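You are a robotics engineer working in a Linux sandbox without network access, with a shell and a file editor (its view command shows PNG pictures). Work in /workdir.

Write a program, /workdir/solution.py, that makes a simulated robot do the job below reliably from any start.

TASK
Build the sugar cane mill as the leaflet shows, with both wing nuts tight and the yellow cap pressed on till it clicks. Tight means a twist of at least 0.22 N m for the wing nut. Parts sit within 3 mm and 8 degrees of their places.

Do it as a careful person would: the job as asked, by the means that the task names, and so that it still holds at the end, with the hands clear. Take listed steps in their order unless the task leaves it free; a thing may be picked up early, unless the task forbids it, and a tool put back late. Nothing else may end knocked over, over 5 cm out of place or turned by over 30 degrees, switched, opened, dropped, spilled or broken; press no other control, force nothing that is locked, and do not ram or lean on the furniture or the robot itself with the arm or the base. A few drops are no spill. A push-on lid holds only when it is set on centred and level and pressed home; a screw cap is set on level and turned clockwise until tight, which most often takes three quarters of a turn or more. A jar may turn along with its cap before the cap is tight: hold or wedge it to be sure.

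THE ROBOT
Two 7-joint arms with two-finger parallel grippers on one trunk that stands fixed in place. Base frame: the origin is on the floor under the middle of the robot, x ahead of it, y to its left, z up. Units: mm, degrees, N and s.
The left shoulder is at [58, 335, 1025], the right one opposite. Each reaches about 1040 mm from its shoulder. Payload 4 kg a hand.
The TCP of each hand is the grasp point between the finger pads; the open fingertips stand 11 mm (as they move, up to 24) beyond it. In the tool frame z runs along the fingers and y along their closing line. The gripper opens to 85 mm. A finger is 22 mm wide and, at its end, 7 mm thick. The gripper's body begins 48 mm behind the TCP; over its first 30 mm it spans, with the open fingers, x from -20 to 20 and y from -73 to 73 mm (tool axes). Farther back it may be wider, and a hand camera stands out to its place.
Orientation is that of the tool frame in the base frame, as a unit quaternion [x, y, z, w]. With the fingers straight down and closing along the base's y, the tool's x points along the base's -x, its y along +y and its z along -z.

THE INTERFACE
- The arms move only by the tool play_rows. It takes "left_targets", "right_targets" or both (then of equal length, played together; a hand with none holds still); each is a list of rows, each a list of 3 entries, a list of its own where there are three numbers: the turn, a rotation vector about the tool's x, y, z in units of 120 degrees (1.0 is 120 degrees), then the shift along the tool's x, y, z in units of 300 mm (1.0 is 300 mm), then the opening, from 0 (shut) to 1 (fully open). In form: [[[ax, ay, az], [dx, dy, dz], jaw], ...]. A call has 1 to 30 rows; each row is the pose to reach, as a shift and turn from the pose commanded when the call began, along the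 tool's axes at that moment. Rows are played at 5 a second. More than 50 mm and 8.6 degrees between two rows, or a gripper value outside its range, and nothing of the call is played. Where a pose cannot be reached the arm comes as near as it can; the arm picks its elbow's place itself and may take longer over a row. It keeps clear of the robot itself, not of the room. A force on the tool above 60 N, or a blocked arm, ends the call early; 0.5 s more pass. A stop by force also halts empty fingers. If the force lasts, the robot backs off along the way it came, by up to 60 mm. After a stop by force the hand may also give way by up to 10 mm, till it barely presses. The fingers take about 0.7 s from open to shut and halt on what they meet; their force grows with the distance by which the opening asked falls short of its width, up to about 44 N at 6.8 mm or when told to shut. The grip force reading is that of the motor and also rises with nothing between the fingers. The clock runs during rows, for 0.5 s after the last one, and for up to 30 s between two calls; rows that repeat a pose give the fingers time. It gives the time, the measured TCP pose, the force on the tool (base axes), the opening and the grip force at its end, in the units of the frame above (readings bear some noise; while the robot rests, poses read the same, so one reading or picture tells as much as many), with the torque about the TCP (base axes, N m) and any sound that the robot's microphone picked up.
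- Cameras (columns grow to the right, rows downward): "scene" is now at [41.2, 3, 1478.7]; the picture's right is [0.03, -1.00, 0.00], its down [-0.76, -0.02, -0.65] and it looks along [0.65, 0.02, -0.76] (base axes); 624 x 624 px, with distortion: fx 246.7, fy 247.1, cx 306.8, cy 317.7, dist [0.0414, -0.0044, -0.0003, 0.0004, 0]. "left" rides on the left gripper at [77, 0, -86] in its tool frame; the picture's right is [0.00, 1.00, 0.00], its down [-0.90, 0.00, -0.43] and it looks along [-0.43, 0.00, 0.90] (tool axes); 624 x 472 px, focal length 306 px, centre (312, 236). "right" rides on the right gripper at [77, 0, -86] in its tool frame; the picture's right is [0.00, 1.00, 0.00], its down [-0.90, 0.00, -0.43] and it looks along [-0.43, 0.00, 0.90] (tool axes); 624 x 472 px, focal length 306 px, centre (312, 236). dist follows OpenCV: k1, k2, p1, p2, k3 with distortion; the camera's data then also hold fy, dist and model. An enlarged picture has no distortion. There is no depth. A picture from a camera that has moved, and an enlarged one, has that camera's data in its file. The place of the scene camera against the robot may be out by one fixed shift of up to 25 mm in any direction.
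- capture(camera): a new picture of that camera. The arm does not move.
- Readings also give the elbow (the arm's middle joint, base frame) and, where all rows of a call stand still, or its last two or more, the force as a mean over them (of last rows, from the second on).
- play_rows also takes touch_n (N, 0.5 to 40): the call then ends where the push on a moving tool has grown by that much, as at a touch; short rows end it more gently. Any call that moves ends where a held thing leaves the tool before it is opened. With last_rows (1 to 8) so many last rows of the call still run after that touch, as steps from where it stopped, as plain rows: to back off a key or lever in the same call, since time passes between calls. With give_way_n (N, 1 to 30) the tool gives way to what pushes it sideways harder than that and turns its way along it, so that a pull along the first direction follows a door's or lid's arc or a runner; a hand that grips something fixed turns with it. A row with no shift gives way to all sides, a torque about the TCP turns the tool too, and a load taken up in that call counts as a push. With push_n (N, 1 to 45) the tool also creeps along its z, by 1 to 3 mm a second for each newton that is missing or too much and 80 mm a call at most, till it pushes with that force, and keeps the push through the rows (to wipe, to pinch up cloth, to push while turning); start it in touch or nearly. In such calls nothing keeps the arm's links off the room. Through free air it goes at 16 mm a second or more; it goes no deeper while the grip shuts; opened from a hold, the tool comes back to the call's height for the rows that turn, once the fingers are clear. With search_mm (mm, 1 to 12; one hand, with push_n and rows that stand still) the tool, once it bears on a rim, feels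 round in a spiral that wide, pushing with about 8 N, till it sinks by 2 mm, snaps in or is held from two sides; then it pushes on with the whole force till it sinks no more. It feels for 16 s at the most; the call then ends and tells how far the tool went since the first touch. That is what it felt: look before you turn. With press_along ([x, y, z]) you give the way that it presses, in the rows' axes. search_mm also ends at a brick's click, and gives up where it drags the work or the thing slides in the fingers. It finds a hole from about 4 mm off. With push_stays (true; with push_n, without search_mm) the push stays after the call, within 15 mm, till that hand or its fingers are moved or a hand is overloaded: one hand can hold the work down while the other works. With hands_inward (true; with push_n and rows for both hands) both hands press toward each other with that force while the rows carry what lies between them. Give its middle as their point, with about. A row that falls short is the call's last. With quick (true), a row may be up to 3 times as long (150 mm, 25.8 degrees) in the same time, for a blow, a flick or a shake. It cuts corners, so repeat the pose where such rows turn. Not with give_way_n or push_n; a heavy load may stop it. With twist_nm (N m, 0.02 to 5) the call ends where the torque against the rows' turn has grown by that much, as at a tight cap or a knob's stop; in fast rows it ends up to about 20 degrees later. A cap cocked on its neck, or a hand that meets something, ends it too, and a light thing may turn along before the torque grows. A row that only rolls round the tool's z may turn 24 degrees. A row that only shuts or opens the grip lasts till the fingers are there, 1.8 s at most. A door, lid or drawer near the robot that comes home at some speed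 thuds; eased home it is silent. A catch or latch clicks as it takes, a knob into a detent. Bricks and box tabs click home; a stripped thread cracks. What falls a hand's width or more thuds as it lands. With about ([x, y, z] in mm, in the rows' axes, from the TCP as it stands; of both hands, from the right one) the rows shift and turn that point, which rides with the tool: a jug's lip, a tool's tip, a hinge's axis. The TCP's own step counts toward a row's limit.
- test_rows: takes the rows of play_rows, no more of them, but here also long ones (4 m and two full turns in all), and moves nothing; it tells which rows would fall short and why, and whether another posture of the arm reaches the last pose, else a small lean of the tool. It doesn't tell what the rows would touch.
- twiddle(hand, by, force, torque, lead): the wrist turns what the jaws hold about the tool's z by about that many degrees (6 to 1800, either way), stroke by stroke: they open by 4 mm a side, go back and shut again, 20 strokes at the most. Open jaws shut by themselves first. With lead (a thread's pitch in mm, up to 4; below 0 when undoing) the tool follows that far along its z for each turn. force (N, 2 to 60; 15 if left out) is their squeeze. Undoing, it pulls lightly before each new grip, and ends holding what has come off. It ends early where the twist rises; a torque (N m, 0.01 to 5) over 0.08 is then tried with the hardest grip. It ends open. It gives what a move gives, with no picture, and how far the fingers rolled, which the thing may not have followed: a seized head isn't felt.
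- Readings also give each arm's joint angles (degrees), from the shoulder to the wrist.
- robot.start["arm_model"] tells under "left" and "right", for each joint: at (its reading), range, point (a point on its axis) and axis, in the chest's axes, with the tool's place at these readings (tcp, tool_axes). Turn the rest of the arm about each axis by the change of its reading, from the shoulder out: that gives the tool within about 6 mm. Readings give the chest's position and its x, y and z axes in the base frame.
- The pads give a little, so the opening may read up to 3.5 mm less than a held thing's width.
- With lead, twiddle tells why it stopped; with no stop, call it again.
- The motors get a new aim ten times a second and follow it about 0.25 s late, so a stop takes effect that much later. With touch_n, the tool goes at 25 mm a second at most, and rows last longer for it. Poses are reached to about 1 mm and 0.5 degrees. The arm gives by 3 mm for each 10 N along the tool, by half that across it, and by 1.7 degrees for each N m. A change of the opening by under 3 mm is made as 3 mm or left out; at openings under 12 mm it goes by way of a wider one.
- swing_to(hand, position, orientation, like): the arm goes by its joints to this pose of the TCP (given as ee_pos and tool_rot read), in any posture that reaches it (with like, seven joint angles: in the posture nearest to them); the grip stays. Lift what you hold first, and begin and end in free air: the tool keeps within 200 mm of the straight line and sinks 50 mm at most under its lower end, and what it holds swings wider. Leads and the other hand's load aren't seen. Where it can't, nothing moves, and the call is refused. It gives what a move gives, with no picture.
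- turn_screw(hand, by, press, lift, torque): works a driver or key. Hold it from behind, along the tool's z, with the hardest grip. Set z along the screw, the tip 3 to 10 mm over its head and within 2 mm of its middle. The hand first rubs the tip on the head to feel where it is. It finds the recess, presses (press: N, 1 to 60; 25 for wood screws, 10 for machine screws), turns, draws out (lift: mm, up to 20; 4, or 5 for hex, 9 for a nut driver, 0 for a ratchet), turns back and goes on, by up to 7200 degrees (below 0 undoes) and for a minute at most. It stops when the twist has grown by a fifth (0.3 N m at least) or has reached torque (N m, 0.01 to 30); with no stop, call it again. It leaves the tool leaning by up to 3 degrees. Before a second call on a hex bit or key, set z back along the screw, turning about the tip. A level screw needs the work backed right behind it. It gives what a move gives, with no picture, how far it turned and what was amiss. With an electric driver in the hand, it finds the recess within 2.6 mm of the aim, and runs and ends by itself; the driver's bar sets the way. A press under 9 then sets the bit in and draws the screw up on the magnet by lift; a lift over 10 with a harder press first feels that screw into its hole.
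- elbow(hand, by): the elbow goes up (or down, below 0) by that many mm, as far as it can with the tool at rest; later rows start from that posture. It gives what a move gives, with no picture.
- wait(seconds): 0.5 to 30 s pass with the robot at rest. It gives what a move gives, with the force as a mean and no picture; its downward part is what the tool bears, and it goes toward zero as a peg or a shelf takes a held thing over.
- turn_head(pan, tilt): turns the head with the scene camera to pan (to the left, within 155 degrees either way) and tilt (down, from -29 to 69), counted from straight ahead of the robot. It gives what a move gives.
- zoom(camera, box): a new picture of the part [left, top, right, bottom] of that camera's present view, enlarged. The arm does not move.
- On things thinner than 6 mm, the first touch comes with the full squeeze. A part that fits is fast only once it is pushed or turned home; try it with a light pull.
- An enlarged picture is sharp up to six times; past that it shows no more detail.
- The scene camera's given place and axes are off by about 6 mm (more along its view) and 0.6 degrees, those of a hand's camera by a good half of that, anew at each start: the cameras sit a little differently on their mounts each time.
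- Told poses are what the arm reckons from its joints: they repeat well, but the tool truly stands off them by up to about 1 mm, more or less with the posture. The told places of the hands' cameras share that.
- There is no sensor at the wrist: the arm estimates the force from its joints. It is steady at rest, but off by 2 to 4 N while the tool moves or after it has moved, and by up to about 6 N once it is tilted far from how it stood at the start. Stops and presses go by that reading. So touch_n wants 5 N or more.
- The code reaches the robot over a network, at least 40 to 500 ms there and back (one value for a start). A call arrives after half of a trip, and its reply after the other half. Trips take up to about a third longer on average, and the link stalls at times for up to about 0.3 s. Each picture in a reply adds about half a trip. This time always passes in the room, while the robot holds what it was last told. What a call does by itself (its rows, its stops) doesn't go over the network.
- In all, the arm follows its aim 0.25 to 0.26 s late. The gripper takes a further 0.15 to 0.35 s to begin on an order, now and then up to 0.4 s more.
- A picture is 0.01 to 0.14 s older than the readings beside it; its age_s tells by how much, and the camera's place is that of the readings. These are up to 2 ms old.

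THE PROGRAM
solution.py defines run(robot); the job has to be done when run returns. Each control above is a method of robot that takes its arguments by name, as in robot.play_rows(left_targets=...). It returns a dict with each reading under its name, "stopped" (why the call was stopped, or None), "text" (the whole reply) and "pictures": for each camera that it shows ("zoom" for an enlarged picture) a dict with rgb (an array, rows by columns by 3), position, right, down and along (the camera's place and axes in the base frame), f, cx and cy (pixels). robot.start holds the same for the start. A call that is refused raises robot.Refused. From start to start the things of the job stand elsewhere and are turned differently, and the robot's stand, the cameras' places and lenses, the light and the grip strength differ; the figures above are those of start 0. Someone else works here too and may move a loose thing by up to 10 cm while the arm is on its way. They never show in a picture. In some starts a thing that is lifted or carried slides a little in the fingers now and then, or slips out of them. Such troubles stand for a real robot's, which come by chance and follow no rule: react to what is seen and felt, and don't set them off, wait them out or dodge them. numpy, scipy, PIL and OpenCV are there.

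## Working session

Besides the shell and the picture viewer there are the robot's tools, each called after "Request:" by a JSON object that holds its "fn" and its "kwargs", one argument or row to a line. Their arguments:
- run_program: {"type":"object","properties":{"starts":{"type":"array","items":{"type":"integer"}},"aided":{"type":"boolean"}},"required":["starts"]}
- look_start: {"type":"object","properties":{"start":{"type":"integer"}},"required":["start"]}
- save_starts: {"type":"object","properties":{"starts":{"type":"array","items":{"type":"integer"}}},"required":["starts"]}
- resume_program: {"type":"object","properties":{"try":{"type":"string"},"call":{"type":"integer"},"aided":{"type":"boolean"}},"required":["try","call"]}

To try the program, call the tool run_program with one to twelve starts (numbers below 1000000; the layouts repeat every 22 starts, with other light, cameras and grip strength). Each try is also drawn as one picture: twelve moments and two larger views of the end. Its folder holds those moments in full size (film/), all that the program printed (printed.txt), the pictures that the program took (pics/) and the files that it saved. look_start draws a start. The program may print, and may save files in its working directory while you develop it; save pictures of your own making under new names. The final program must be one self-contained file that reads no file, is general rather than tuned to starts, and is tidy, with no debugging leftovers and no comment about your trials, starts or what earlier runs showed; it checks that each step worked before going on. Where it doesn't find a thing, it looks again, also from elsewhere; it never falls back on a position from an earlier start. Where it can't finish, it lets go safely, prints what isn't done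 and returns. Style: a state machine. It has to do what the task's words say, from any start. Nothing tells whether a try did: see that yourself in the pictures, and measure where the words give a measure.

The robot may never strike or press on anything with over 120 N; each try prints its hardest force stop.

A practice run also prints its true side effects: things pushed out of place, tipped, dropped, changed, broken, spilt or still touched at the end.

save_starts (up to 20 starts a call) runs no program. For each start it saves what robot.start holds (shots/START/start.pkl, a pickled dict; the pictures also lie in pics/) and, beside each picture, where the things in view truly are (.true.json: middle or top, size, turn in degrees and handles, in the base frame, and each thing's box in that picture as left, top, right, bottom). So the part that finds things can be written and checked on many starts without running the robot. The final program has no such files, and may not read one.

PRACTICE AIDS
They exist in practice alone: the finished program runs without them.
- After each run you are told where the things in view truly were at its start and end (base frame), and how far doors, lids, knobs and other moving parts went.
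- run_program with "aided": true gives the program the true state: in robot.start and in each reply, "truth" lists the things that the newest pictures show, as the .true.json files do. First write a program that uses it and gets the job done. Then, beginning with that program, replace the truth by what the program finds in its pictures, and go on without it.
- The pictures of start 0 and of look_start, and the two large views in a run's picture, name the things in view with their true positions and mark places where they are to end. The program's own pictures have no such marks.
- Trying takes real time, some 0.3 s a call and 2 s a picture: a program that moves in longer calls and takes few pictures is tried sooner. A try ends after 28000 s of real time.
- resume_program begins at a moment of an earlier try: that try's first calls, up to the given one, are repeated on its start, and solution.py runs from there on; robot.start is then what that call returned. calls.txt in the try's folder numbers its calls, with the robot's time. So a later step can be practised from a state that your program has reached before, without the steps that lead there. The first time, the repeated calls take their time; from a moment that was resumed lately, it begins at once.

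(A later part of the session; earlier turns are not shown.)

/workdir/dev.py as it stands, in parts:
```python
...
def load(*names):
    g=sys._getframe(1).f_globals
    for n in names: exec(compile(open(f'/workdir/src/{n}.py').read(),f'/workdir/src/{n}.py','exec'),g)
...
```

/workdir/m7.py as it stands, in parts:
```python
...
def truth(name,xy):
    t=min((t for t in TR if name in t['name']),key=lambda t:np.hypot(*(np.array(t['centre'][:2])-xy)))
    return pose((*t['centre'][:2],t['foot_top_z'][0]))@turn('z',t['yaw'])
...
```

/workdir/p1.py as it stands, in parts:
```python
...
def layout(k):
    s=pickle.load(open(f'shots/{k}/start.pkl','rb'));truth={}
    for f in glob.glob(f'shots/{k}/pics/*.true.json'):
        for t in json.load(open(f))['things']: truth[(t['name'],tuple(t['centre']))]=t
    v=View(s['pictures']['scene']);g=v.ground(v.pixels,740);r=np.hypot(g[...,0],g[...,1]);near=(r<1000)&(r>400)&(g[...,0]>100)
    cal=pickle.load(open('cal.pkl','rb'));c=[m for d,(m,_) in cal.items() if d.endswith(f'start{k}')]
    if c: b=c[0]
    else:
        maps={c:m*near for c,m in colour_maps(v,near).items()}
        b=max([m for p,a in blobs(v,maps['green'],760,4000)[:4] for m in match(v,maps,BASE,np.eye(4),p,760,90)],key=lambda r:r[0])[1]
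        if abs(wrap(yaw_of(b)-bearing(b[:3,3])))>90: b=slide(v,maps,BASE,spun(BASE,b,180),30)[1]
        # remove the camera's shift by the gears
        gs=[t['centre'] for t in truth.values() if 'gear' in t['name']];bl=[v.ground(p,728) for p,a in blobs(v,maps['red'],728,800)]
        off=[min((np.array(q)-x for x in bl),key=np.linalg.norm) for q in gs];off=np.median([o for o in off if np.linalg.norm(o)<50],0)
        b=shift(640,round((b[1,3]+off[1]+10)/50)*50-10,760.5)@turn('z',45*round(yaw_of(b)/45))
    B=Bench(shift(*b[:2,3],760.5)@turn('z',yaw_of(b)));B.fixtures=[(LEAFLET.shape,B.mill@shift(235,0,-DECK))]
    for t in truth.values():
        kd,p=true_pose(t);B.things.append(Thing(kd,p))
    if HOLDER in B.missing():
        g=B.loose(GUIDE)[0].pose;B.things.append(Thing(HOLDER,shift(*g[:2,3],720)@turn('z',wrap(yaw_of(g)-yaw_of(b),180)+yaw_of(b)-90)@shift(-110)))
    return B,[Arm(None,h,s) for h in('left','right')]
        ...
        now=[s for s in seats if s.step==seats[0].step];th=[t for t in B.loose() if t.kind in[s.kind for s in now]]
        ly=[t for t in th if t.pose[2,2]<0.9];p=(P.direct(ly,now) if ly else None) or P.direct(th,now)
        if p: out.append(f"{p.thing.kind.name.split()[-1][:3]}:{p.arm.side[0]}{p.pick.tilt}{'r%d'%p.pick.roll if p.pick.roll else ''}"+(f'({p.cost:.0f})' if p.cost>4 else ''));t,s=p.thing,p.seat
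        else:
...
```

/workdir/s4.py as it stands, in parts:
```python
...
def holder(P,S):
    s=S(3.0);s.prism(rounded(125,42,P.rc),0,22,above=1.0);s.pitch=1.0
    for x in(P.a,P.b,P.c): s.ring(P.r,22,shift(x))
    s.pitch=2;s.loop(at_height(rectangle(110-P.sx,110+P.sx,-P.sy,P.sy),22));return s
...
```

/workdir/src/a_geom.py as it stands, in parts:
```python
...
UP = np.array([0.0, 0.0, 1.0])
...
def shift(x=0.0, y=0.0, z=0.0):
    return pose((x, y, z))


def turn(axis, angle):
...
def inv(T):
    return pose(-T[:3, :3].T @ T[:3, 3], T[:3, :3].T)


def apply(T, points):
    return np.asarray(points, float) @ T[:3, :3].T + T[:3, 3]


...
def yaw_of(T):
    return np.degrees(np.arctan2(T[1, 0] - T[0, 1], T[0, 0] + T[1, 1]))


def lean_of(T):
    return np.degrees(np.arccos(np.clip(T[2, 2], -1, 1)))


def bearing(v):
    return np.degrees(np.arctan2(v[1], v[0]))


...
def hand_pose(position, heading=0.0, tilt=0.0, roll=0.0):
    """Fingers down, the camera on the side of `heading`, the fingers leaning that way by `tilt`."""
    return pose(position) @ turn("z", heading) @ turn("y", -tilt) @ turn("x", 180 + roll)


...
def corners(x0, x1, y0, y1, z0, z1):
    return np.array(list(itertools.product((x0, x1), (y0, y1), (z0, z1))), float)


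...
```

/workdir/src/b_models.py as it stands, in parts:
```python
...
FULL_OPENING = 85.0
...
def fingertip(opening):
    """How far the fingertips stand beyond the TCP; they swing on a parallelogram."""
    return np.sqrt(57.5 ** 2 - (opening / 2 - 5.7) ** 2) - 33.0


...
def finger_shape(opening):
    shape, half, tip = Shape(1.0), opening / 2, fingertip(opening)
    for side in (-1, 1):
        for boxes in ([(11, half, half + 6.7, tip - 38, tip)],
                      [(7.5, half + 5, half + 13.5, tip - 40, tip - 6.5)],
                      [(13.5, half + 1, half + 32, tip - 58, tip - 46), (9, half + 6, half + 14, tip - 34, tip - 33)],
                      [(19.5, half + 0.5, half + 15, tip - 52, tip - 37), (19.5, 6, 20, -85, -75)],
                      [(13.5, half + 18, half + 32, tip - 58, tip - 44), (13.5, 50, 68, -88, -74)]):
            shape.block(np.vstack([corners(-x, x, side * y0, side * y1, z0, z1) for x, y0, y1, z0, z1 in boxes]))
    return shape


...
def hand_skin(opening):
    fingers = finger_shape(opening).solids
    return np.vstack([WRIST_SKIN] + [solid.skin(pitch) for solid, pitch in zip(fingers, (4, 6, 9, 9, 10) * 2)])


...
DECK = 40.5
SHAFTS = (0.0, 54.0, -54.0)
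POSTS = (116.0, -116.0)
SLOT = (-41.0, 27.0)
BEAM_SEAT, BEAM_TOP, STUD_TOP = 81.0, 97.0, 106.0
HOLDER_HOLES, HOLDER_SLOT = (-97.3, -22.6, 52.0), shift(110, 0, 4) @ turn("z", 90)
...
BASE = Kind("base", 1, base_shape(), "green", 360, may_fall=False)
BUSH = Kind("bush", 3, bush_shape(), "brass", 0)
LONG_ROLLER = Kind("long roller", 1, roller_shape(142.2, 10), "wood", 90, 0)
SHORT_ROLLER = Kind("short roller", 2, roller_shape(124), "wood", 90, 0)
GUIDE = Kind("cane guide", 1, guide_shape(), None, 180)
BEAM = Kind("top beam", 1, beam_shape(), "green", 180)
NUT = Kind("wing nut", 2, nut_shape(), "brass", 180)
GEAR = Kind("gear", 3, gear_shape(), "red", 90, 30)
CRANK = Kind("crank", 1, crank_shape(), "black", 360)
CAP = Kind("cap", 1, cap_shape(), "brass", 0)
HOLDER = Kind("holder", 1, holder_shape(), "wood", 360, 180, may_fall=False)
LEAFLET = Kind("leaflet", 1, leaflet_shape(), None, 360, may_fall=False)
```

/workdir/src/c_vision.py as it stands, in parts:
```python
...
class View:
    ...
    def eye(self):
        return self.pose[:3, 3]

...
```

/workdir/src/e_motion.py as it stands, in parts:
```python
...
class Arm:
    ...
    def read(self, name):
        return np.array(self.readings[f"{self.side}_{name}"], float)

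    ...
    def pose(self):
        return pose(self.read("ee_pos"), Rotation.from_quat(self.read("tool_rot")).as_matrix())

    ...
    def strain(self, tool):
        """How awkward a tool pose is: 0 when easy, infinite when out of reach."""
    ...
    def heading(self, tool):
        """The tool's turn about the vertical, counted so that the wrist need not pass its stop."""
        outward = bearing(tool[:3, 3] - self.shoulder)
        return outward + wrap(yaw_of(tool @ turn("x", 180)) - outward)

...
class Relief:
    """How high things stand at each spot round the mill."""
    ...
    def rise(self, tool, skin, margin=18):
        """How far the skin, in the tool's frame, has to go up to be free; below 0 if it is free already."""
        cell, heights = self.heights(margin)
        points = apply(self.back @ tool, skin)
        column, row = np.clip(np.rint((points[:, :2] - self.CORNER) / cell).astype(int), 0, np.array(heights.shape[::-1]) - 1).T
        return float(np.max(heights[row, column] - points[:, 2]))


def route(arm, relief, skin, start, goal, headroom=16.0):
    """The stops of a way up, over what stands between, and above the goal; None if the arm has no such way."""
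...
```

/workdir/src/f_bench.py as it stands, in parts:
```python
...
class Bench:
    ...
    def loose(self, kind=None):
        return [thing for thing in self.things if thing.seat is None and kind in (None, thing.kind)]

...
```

View /workdir/v/s.png

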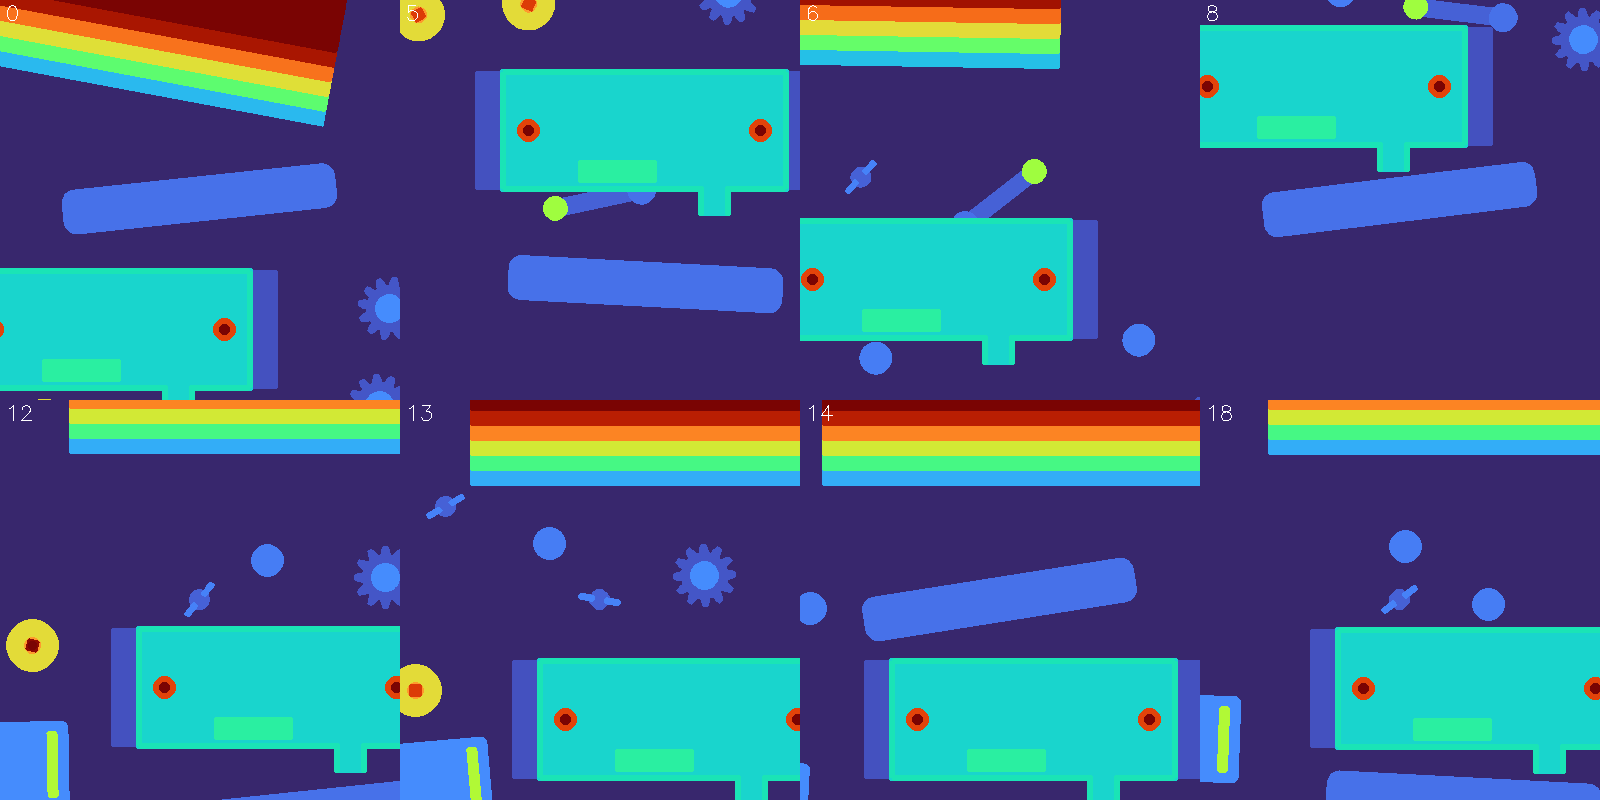

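```bash
cd /workdir && python - <<'E'
s=open('src/b_models.py').read()
s=s.replace("for boxes in ([(11, half, half + 6.7, tip - 38, tip)],","for boxes in ([(x, half, half + 6.7, tip - 38, tip - back) for x, back in ((6.5, 0), (9.7, 1.3), (11, 4.5))],")
open('src/b_models.py','w').write(s)
E
cat > src/g_plan.py <<'E'


# ------------------------------------------------------------------ grips, seats and plans

ALL_ROUND, BOTH_WAYS, END_ON = range(0, 360, 15), (0, 180), (90, 270)
SKEWED = (0, 15, 30, 150, 165, 180, 195, 210, 330, 345)
TILTS = (0, 10, 20, 30, 45, 60, 75, 90, 120, 135, -10, -20, -30, -45, -60, -120, -135)
HOVER = 55.0


class Grip:
    """Fingers across the point (x, 0, z) of a part, their tips `depth` past it and within the heights `room`."""

    def __init__(self, z, width, depth, room, headings=ALL_ROUND, tilts=TILTS, rolls=(0,), x=0.0, cost=0.0, mounts=True):
        self.point, self.width, self.depth, self.room = np.array([x, 0.0, z]), width, depth, room
        self.ways, self.cost, self.mounts = list(itertools.product(tilts, headings, rolls)), cost, mounts

    @functools.lru_cache(maxsize=None)
    def tool(self, tilt, heading, roll=0):
        """The tool's pose in the part's frame; on a shallow part a leaning pad takes it near its lower corner."""
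        tip, half = fingertip(self.width), self.width / 2 + 6.7
        aside = np.clip(tilt / 9, -5, 5) * np.sign(91 - abs(tilt)) if self.depth < 7 else 0.0
        tool = hand_pose(self.point, heading, tilt, roll) @ shift(aside, 0, self.depth - tip)
        pads = apply(tool, corners(-6.5, 6.5, -half, half, tip - 30, tip - 4.5))[:, 2]
        if abs(tilt) > 90:
            return shift(z=min(0.0, self.room[1] - 4.5 - pads.max())) @ tool
        return shift(z=max(0.0, self.room[0] + 4.5 - pads.min())) @ tool


ROLLER_GRIPS = [Grip(95, 14, 6, (88.5, 120), tilts=(0, 10, 20, 30, -10, -20)),
                Grip(55, 50, 12, (25, 80), tilts=(30, 45, 60, 75, 90, 135, -45, -60, -75, -90, -135), cost=2.0)]
BEAM_TILTS = (0, 10, 20, 30, 40, -10, -20, -30)
GRIPS = {BUSH: [Grip(14.5, 30, 3.2, (11.3, 17.3))],
         LONG_ROLLER: ROLLER_GRIPS,
         SHORT_ROLLER: ROLLER_GRIPS,
         GUIDE: [Grip(60, 8, 12, (30, 68), BOTH_WAYS), Grip(44, 64, 1.5, (20, 68), END_ON, cost=6.0)],
         BEAM: [Grip(8, 42, 6, (1.5, 14), END_ON if False else BOTH_WAYS, BEAM_TILTS, (0, 6, -6, 12, -12), x, abs(x) / 20)
                for x in (0, 30, -30)],
         NUT: [Grip(6, 18, 4.3, (1.7, 18.3), SKEWED), Grip(14, 40, 7, (3, 18.3), END_ON, cost=3.0, mounts=False)],
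         GEAR: [Grip(16, 26, 4.5, (11.5, 20.3)), Grip(5, 59, 3.5, (1.5, 20), range(15, 360, 30), cost=5.0, mounts=False)],
         CRANK: [Grip(8, 26, 6.3, (1.7, 14), SKEWED), Grip(56, 22, 9, (30, 68), x=88, cost=3.0, mounts=False)],
         CAP: [Grip(8, 24, 5, (3, 15.3))]}


class Seat:
    """A place in the mill.  A part is clear of it `entry` mm higher up, and fits it every `period` degrees."""

    def __init__(self, step, kind, place, entry, period, steepest=90):
        self.step, self.kind, self.pose, self.entry, self.period, self.steepest = step, kind, place, entry, period, steepest


def leaflet_seats():
    across = turn("z", 90)
    return ([Seat(2, BUSH, shift(0, y, -10), 10, 15) for y in SHAFTS]
            + [Seat(3, SHORT_ROLLER if y else LONG_ROLLER, shift(0, y, -6.6), 15.6, 15) for y in SHAFTS]
            + [Seat(4, GUIDE, shift(*SLOT) @ across, 10, 180),
               Seat(5, BEAM, shift(z=BEAM_SEAT) @ across, 64.6, 180)]
            + [Seat(6, NUT, shift(0, y, BEAM_TOP), STUD_TOP - BEAM_TOP, 15, steepest=0) for y in POSTS]
            + [Seat(7.5 if y else 7, GEAR, shift(0, y, BEAM_TOP) @ turn("z", 15 * bool(y)), 20.5 if y else 48.6, 90)
               for y in SHAFTS]
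            + [Seat(8, CRANK, shift(z=119), 26.6, 360),
               Seat(9, CAP, shift(z=135.5), 10.1, 15)])


class Hold:
    """A way for an arm to have its fingers round a part at some place."""

    def __init__(self, arm, grip, way, tool, opening, cost):
        self.arm, self.grip, self.tool, self.opening, self.cost = arm, grip, tool, opening, cost
        self.tilt, self.heading, self.roll = way


def holds(arms, relief, kind, place, lift, picking):
    """All holds that are in reach, also `lift` mm higher up, and leave the open fingers room."""
    found = []
    gaps = ((16, 5, 0), (16, 3, 0.6), (11, 2, 2), (8, 1, 5)) if picking else ((10, 4, 0), (10, 2, 1.5), (7, 1, 4))
    for grip in GRIPS[kind]:
        for way in grip.ways:
            tool = place @ grip.tool(*way)
            if tool[2, 2] > 0.05 or abs(tool[2, 1]) > 0.25 or way[2] and not picking:
                continue
            strains = [(arm, 0.5 * (arm.strain(tool) + arm.strain(shift(z=lift) @ tool))) for arm in arms]
            strains = [(arm, strain) for arm, strain in strains if np.isfinite(strain)]
            for gap, margin, tightness in gaps if strains else ():
                opening = min(round(grip.width + gap), FULL_OPENING)
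                if relief.rise(tool, hand_skin(opening), margin) < -0.3:
                    cost = grip.cost / 2 + tightness + (lean_of(-tool) / 40) ** 2 + (way[2] / 6) ** 2
                    found += [Hold(arm, grip, way, tool, opening, cost + strain) for arm, strain in strains]
                    break
    return found


class Plan:
    """One arm takes a thing and puts it down: in its seat, or else somewhere better."""

    def __init__(self, thing, pick, put, seat):
        self.thing, self.pick, self.put, self.seat, self.arm = thing, pick, put, seat, pick.arm
        self.held = inv(pick.grip.tool(pick.tilt, pick.heading))
        self.goal = put.tool @ self.held
        swing = self.arm.heading(pick.tool) - self.arm.heading(put.tool)
        self.cost = pick.cost + put.cost + 0.5 * self.arm.parked + (swing / 140) ** 2

    @property
    def skin(self):
        return np.r_[hand_skin(round(self.pick.grip.width)), apply(self.held, self.thing.kind.skin)]


def pairings(thing, picks, puts, period, seat=None):
    """Each pick with the cheapest put that holds the part in the same way."""
    def key(hold):
        return hold.arm, hold.grip, hold.tilt, hold.heading % period

    best = {key(put): put for put in sorted(puts, key=lambda put: -put.cost)}
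    return [Plan(thing, pick, best[key(pick)], seat) for pick in picks if key(pick) in best]


class Planner:
    """Chooses which part goes next, with which arm and grip, and by way of which stop if it needs one."""

    def __init__(self, arms, bench):
        self.arms, self.bench = arms, bench

    def way_out(self, thing):
        """The shift that draws a thing out from under the deck, so that it can be lifted."""
        bench = self.bench
        if apply(thing.pose, thing.kind.hull.points)[:, 2].min() > bench.level + 3:
            return np.eye(4)
        deck = Relief(bench.mill, [apply(bench.mill, solid.points) for solid in BASE.shape.solids])
        outward = bench.mill[:3, 0] * np.sign(apply(inv(bench.mill), thing.middle)[0])
        shifts = (pose(distance * outward) for distance in range(0, 130, 6))
        return next((out for out in shifts if deck.rise(out @ thing.pose, thing.kind.skin, 3) < 15), np.eye(4))

    def picks(self, thing):
        return holds(self.arms, self.bench.relief(), thing.kind, thing.pose, HOVER, True)

    def mountings(self, thing, seat):
        found = holds(self.arms, self.bench.relief(thing), seat.kind, self.bench.mill @ seat.pose, seat.entry + 15, False)
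        return [hold for hold in found if hold.grip.mounts and abs(hold.tilt) <= seat.steepest]

    def cheapest(self, plans):
        """The cheapest of these plans, all for one thing, that has a way from the pick to the put."""
        if plans:
            relief, out = self.bench.relief(plans[0].thing), self.way_out(plans[0].thing)
            for plan in sorted(plans, key=lambda plan: plan.cost)[:30]:
                if route(plan.arm, relief, plan.skin, out @ plan.pick.tool, plan.put.tool):
                    return plan
        return None

    def direct(self, thing, mountings):
        """The best way straight into a seat; `mountings` are the holds at each of the seats."""
        picks = self.picks(thing)
        return self.cheapest([plan for seat, puts in mountings.items() for plan in pairings(thing, picks, puts, seat.period, seat)])

    def stops(self, thing, rests, goal):
        """Free places for a thing, those near the way from it to the goal first."""
        bench, kind, relief = self.bench, thing.kind, self.bench.relief(thing)
        spots = apply(bench.mill, list(itertools.product(range(-160, 161, 40), range(-450, 451, 50), [-DECK])))
        spots = [spot for spot in spots if min(arm.strain(hand_pose(spot + 60 * UP, bearing(spot))) for arm in self.arms) < 1.5]
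        spots.sort(key=lambda spot: np.linalg.norm(spot - thing.middle) + 1.5 * np.linalg.norm(spot - goal))
        for rest in rests:
            upright = rest[2, 2] > 0.99
            if upright and kind in (LONG_ROLLER, SHORT_ROLLER):
                places = [holder.pose @ shift(x, 0, 6.4) for holder in bench.loose(HOLDER) for x in HOLDER_HOLES]
                yield from (place for place in places if relief.rise(place @ shift(z=16), kind.skin, 3) < 17)
                continue
            centred = pose(-apply(rest, kind.middle) * [1, 1, 0]) @ rest
            spins = [0] if upright and kind.outline < 90 else range(0, kind.outline if upright else 360, 45)
            places = (pose(spot) @ turn("z", yaw_of(bench.mill) + spin) @ centred for spot in spots for spin in spins)
            yield from itertools.islice((place for place in places if relief.rise(place, kind.skin, 32) < 1
                                         and bench.holds(apply(place, kind.hull.points), 25).all()), 40)

    def detour(self, thing, mountings):
        """A way to a stop from which the thing goes into a seat, or else to one where it lies better than now."""
        kind, here, picks, relief = thing.kind, thing.pose, self.picks(thing), self.bench.relief(thing)
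        goal = apply(self.bench.mill, next(iter(mountings)).pose[:3, 3])
        rests = sorted((rest for rest in kind.rests if lean_of(rest) < min(lean_of(here) + 5, 100)), key=lean_of)
        found = []
        for stop in self.stops(thing, rests, goal) if picks else ():
            puts = holds({pick.arm for pick in picks}, relief, kind, stop, HOVER, False)
            plan = self.cheapest(pairings(thing, picks, puts, kind.outline or 15))
            if plan:
                thing.pose = plan.goal
                onward = self.direct(thing, mountings)
                thing.pose = here
                if onward or lean_of(stop) < lean_of(here) - 30:
                    found.append((plan.cost + (onward.cost if onward else 100), plan))
                if len(found) > 8 or found and found[-1][0] < 8:
                    break
        return min(found, key=lambda entry: entry[0])[1] if found else None

    def plan(self, things, seats):
        """The best plan for any of these things; those that have fallen over go first, while there is most room."""
        for group in ([thing for thing in things if thing.pose[2, 2] < 0.9], things):
            mountings = {thing: {seat: self.mountings(thing, seat) for seat in seats if seat.kind is thing.kind} for thing in group}
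            plans = [plan for thing in group if (plan := self.direct(thing, mountings[thing]))]
            if plans:
                return min(plans, key=lambda plan: plan.cost)
        return next(filter(None, (self.detour(thing, mountings[thing]) for thing in things)), None)
E
sed -i 's/END_ON if False else BOTH_WAYS/BOTH_WAYS/' src/g_plan.py
python - <<'E'
s=open('/workdir/p1.py').read()
s=s.replace("ly=[t for t in th if t.pose[2,2]<0.9];p=(P.direct(ly,now) if ly else None) or P.direct(th,now)\n","p=P.plan(th,now)\n        if p and not p.seat: out.append(f'[{p.arm.side[0]}{p.pick.tilt},{p.pick.grip.width} ({p.cost:.0f})->{apply(inv(B.mill),p.goal[:3,3])[:2].round()}]');p.thing.pose=p.goal;continue\n")
s=s.replace("    for t in truth.values():\n        kd","    for d,l in pickle.load(open('leaf.pkl','rb')).items():\n        if d.endswith(f'start{k}'): B.fixtures=[(LEAFLET.shape,shift(z=-3.7)@l)]\n    for t in truth.values():\n        kd")
open('/workdir/p1.py','w').write(s)
E
export OMP_NUM_THREADS=1 OPENBLAS_NUM_THREADS=1; (python p1.py 0 1 2 3 4 5 6 7 8 9 > o1.txt 2>&1 &  python p1.py 10 11 12 13 14 15 16 17 18 19 > o2.txt 2>&1; wait); cat o1.txt o2.txt | sed -E 's/ (bus|rol|gea|cap):[lr]-?[0-9]+( |$)/ /g; s/ (bus|rol|gea|cap):[lr]-?[0-9]+( |$)/ /g'
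```

```text
0 [690.  40.] rol:l10 gui:l0(5) bea:r-30r12(10) nut:l0 [l10,18 (1)->[-120.   50.]] nut:r0 cra:l10(8) 7
1 [640.  40.] rol:l0 gui:l0(5) bea:l0 nut:l0 [l10,18 (1)->[-120.    0.]] nut:r0 cra:r10 7
2 [640.  39.] rol:l60(7) gui:l0(4) bea:l0r6 nut:l0 [l10,18 (1)->[-120.    0.]] nut:r0 cra:r10 6
3 [640. -12.] rol:l0 gui:l0(4) bea:r30 nut:l0 nut:r0 cra:r-10 5
4 [640.  40.] rol:l0 gui:l0(4) bea:l0 nut:l0 [l10,18 (1)->[-120.   50.]] nut:r0 cra:r10 7
5 [640.  90.] rol:l60(9) gui:l0(4) bea:l0 nut:l0 nut:l0 [r20,22 (4)->[-120.    7.]] cra:l0 5
6 [ 639. -262.] rol:r0 gui:r0(5) bea:r-10 nut:r0 [r20,18 (1)->[ 40. 250.]] nut:r0 [r10,22 (5)->[120. -93.]] cra:r10 FAIL-cap?p0 5
7 [640. -60.] rol:l10 gui:l0(4) bea:r0r-6 nut:l0 [l10,18 (0)->[-120.    0.]] nut:r0 cra:r0 6
8 [640.  40.] rol:l0 gui:l0(4) bea:l0r6 nut:l0 [l20,18 (2)->[-120.    0.]] nut:r0 cra:r20 7
9 [640. -10.] rol:l0 gui:l0(4) bea:r10 nut:l0 nut:r0 cra:r20 6
10 [642. -59.] rol:l-60(7) gui:l0(4) bea:r10 nut:l0 [l-10,18 (1)->[-120.   50.]] nut:r0 cra:r0 6
11 [640. -60.] rol:l10 gui:l0(4) bea:r0r-6 nut:r0 [l20,18 (1)->[ 80. 250.]] nut:l0 cra:r0 6
12 [640.  40.] rol:l0 gui:l0(4) bea:l0 nut:l0 [l0,18 (3)->[-120.    0.]] nut:r0 cra:r-10 6
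13 [640.  40.] rol:l0 gui:l0(5) bea:l0 [l10,18 (2)->[120. 200.]] nut:l0 [l20,18 (2)->[-120.    0.]] nut:r0 cra:r-10 7
14 [640. -10.] rol:l0 gui:l0(4) bea:l30r-6(6) nut:l0 [l20,18 (1)->[-120.    0.]] nut:r0 cra:l10 6
15 [640. -59.] rol:l10 gui:l0(4) bea:r0 [l30,40 (7)->[ 80. 250.]] nut:l0 [l20,18 (1)->[-120.    0.]] nut:r0 cra:r10(4) 6
16 [565. 480.] rol:l0 FAIL-long roller?p0 gui:l0(5) bea:l-10r6 nut:l0 nut:l0 cra:l-10 cap:l-45(5) 4
17 [640.  40.] rol:l0 gui:l0(4) bea:l0r6 nut:l0 [l10,18 (1)->[-120.    0.]] nut:r0 cra:l0 6
18 [640.  90.] rol:l0 gui:l0(4) bea:l0r6 nut:r0 FAIL-wing nut[729. 170. 730.]p0 cra:l0 6
19 [640.  90.] rol:l0 gui:l0(4) bea:l-10 nut:l0 [l10,18 (1)->[-120.    0.]] nut:r0 cra:l10 6
```

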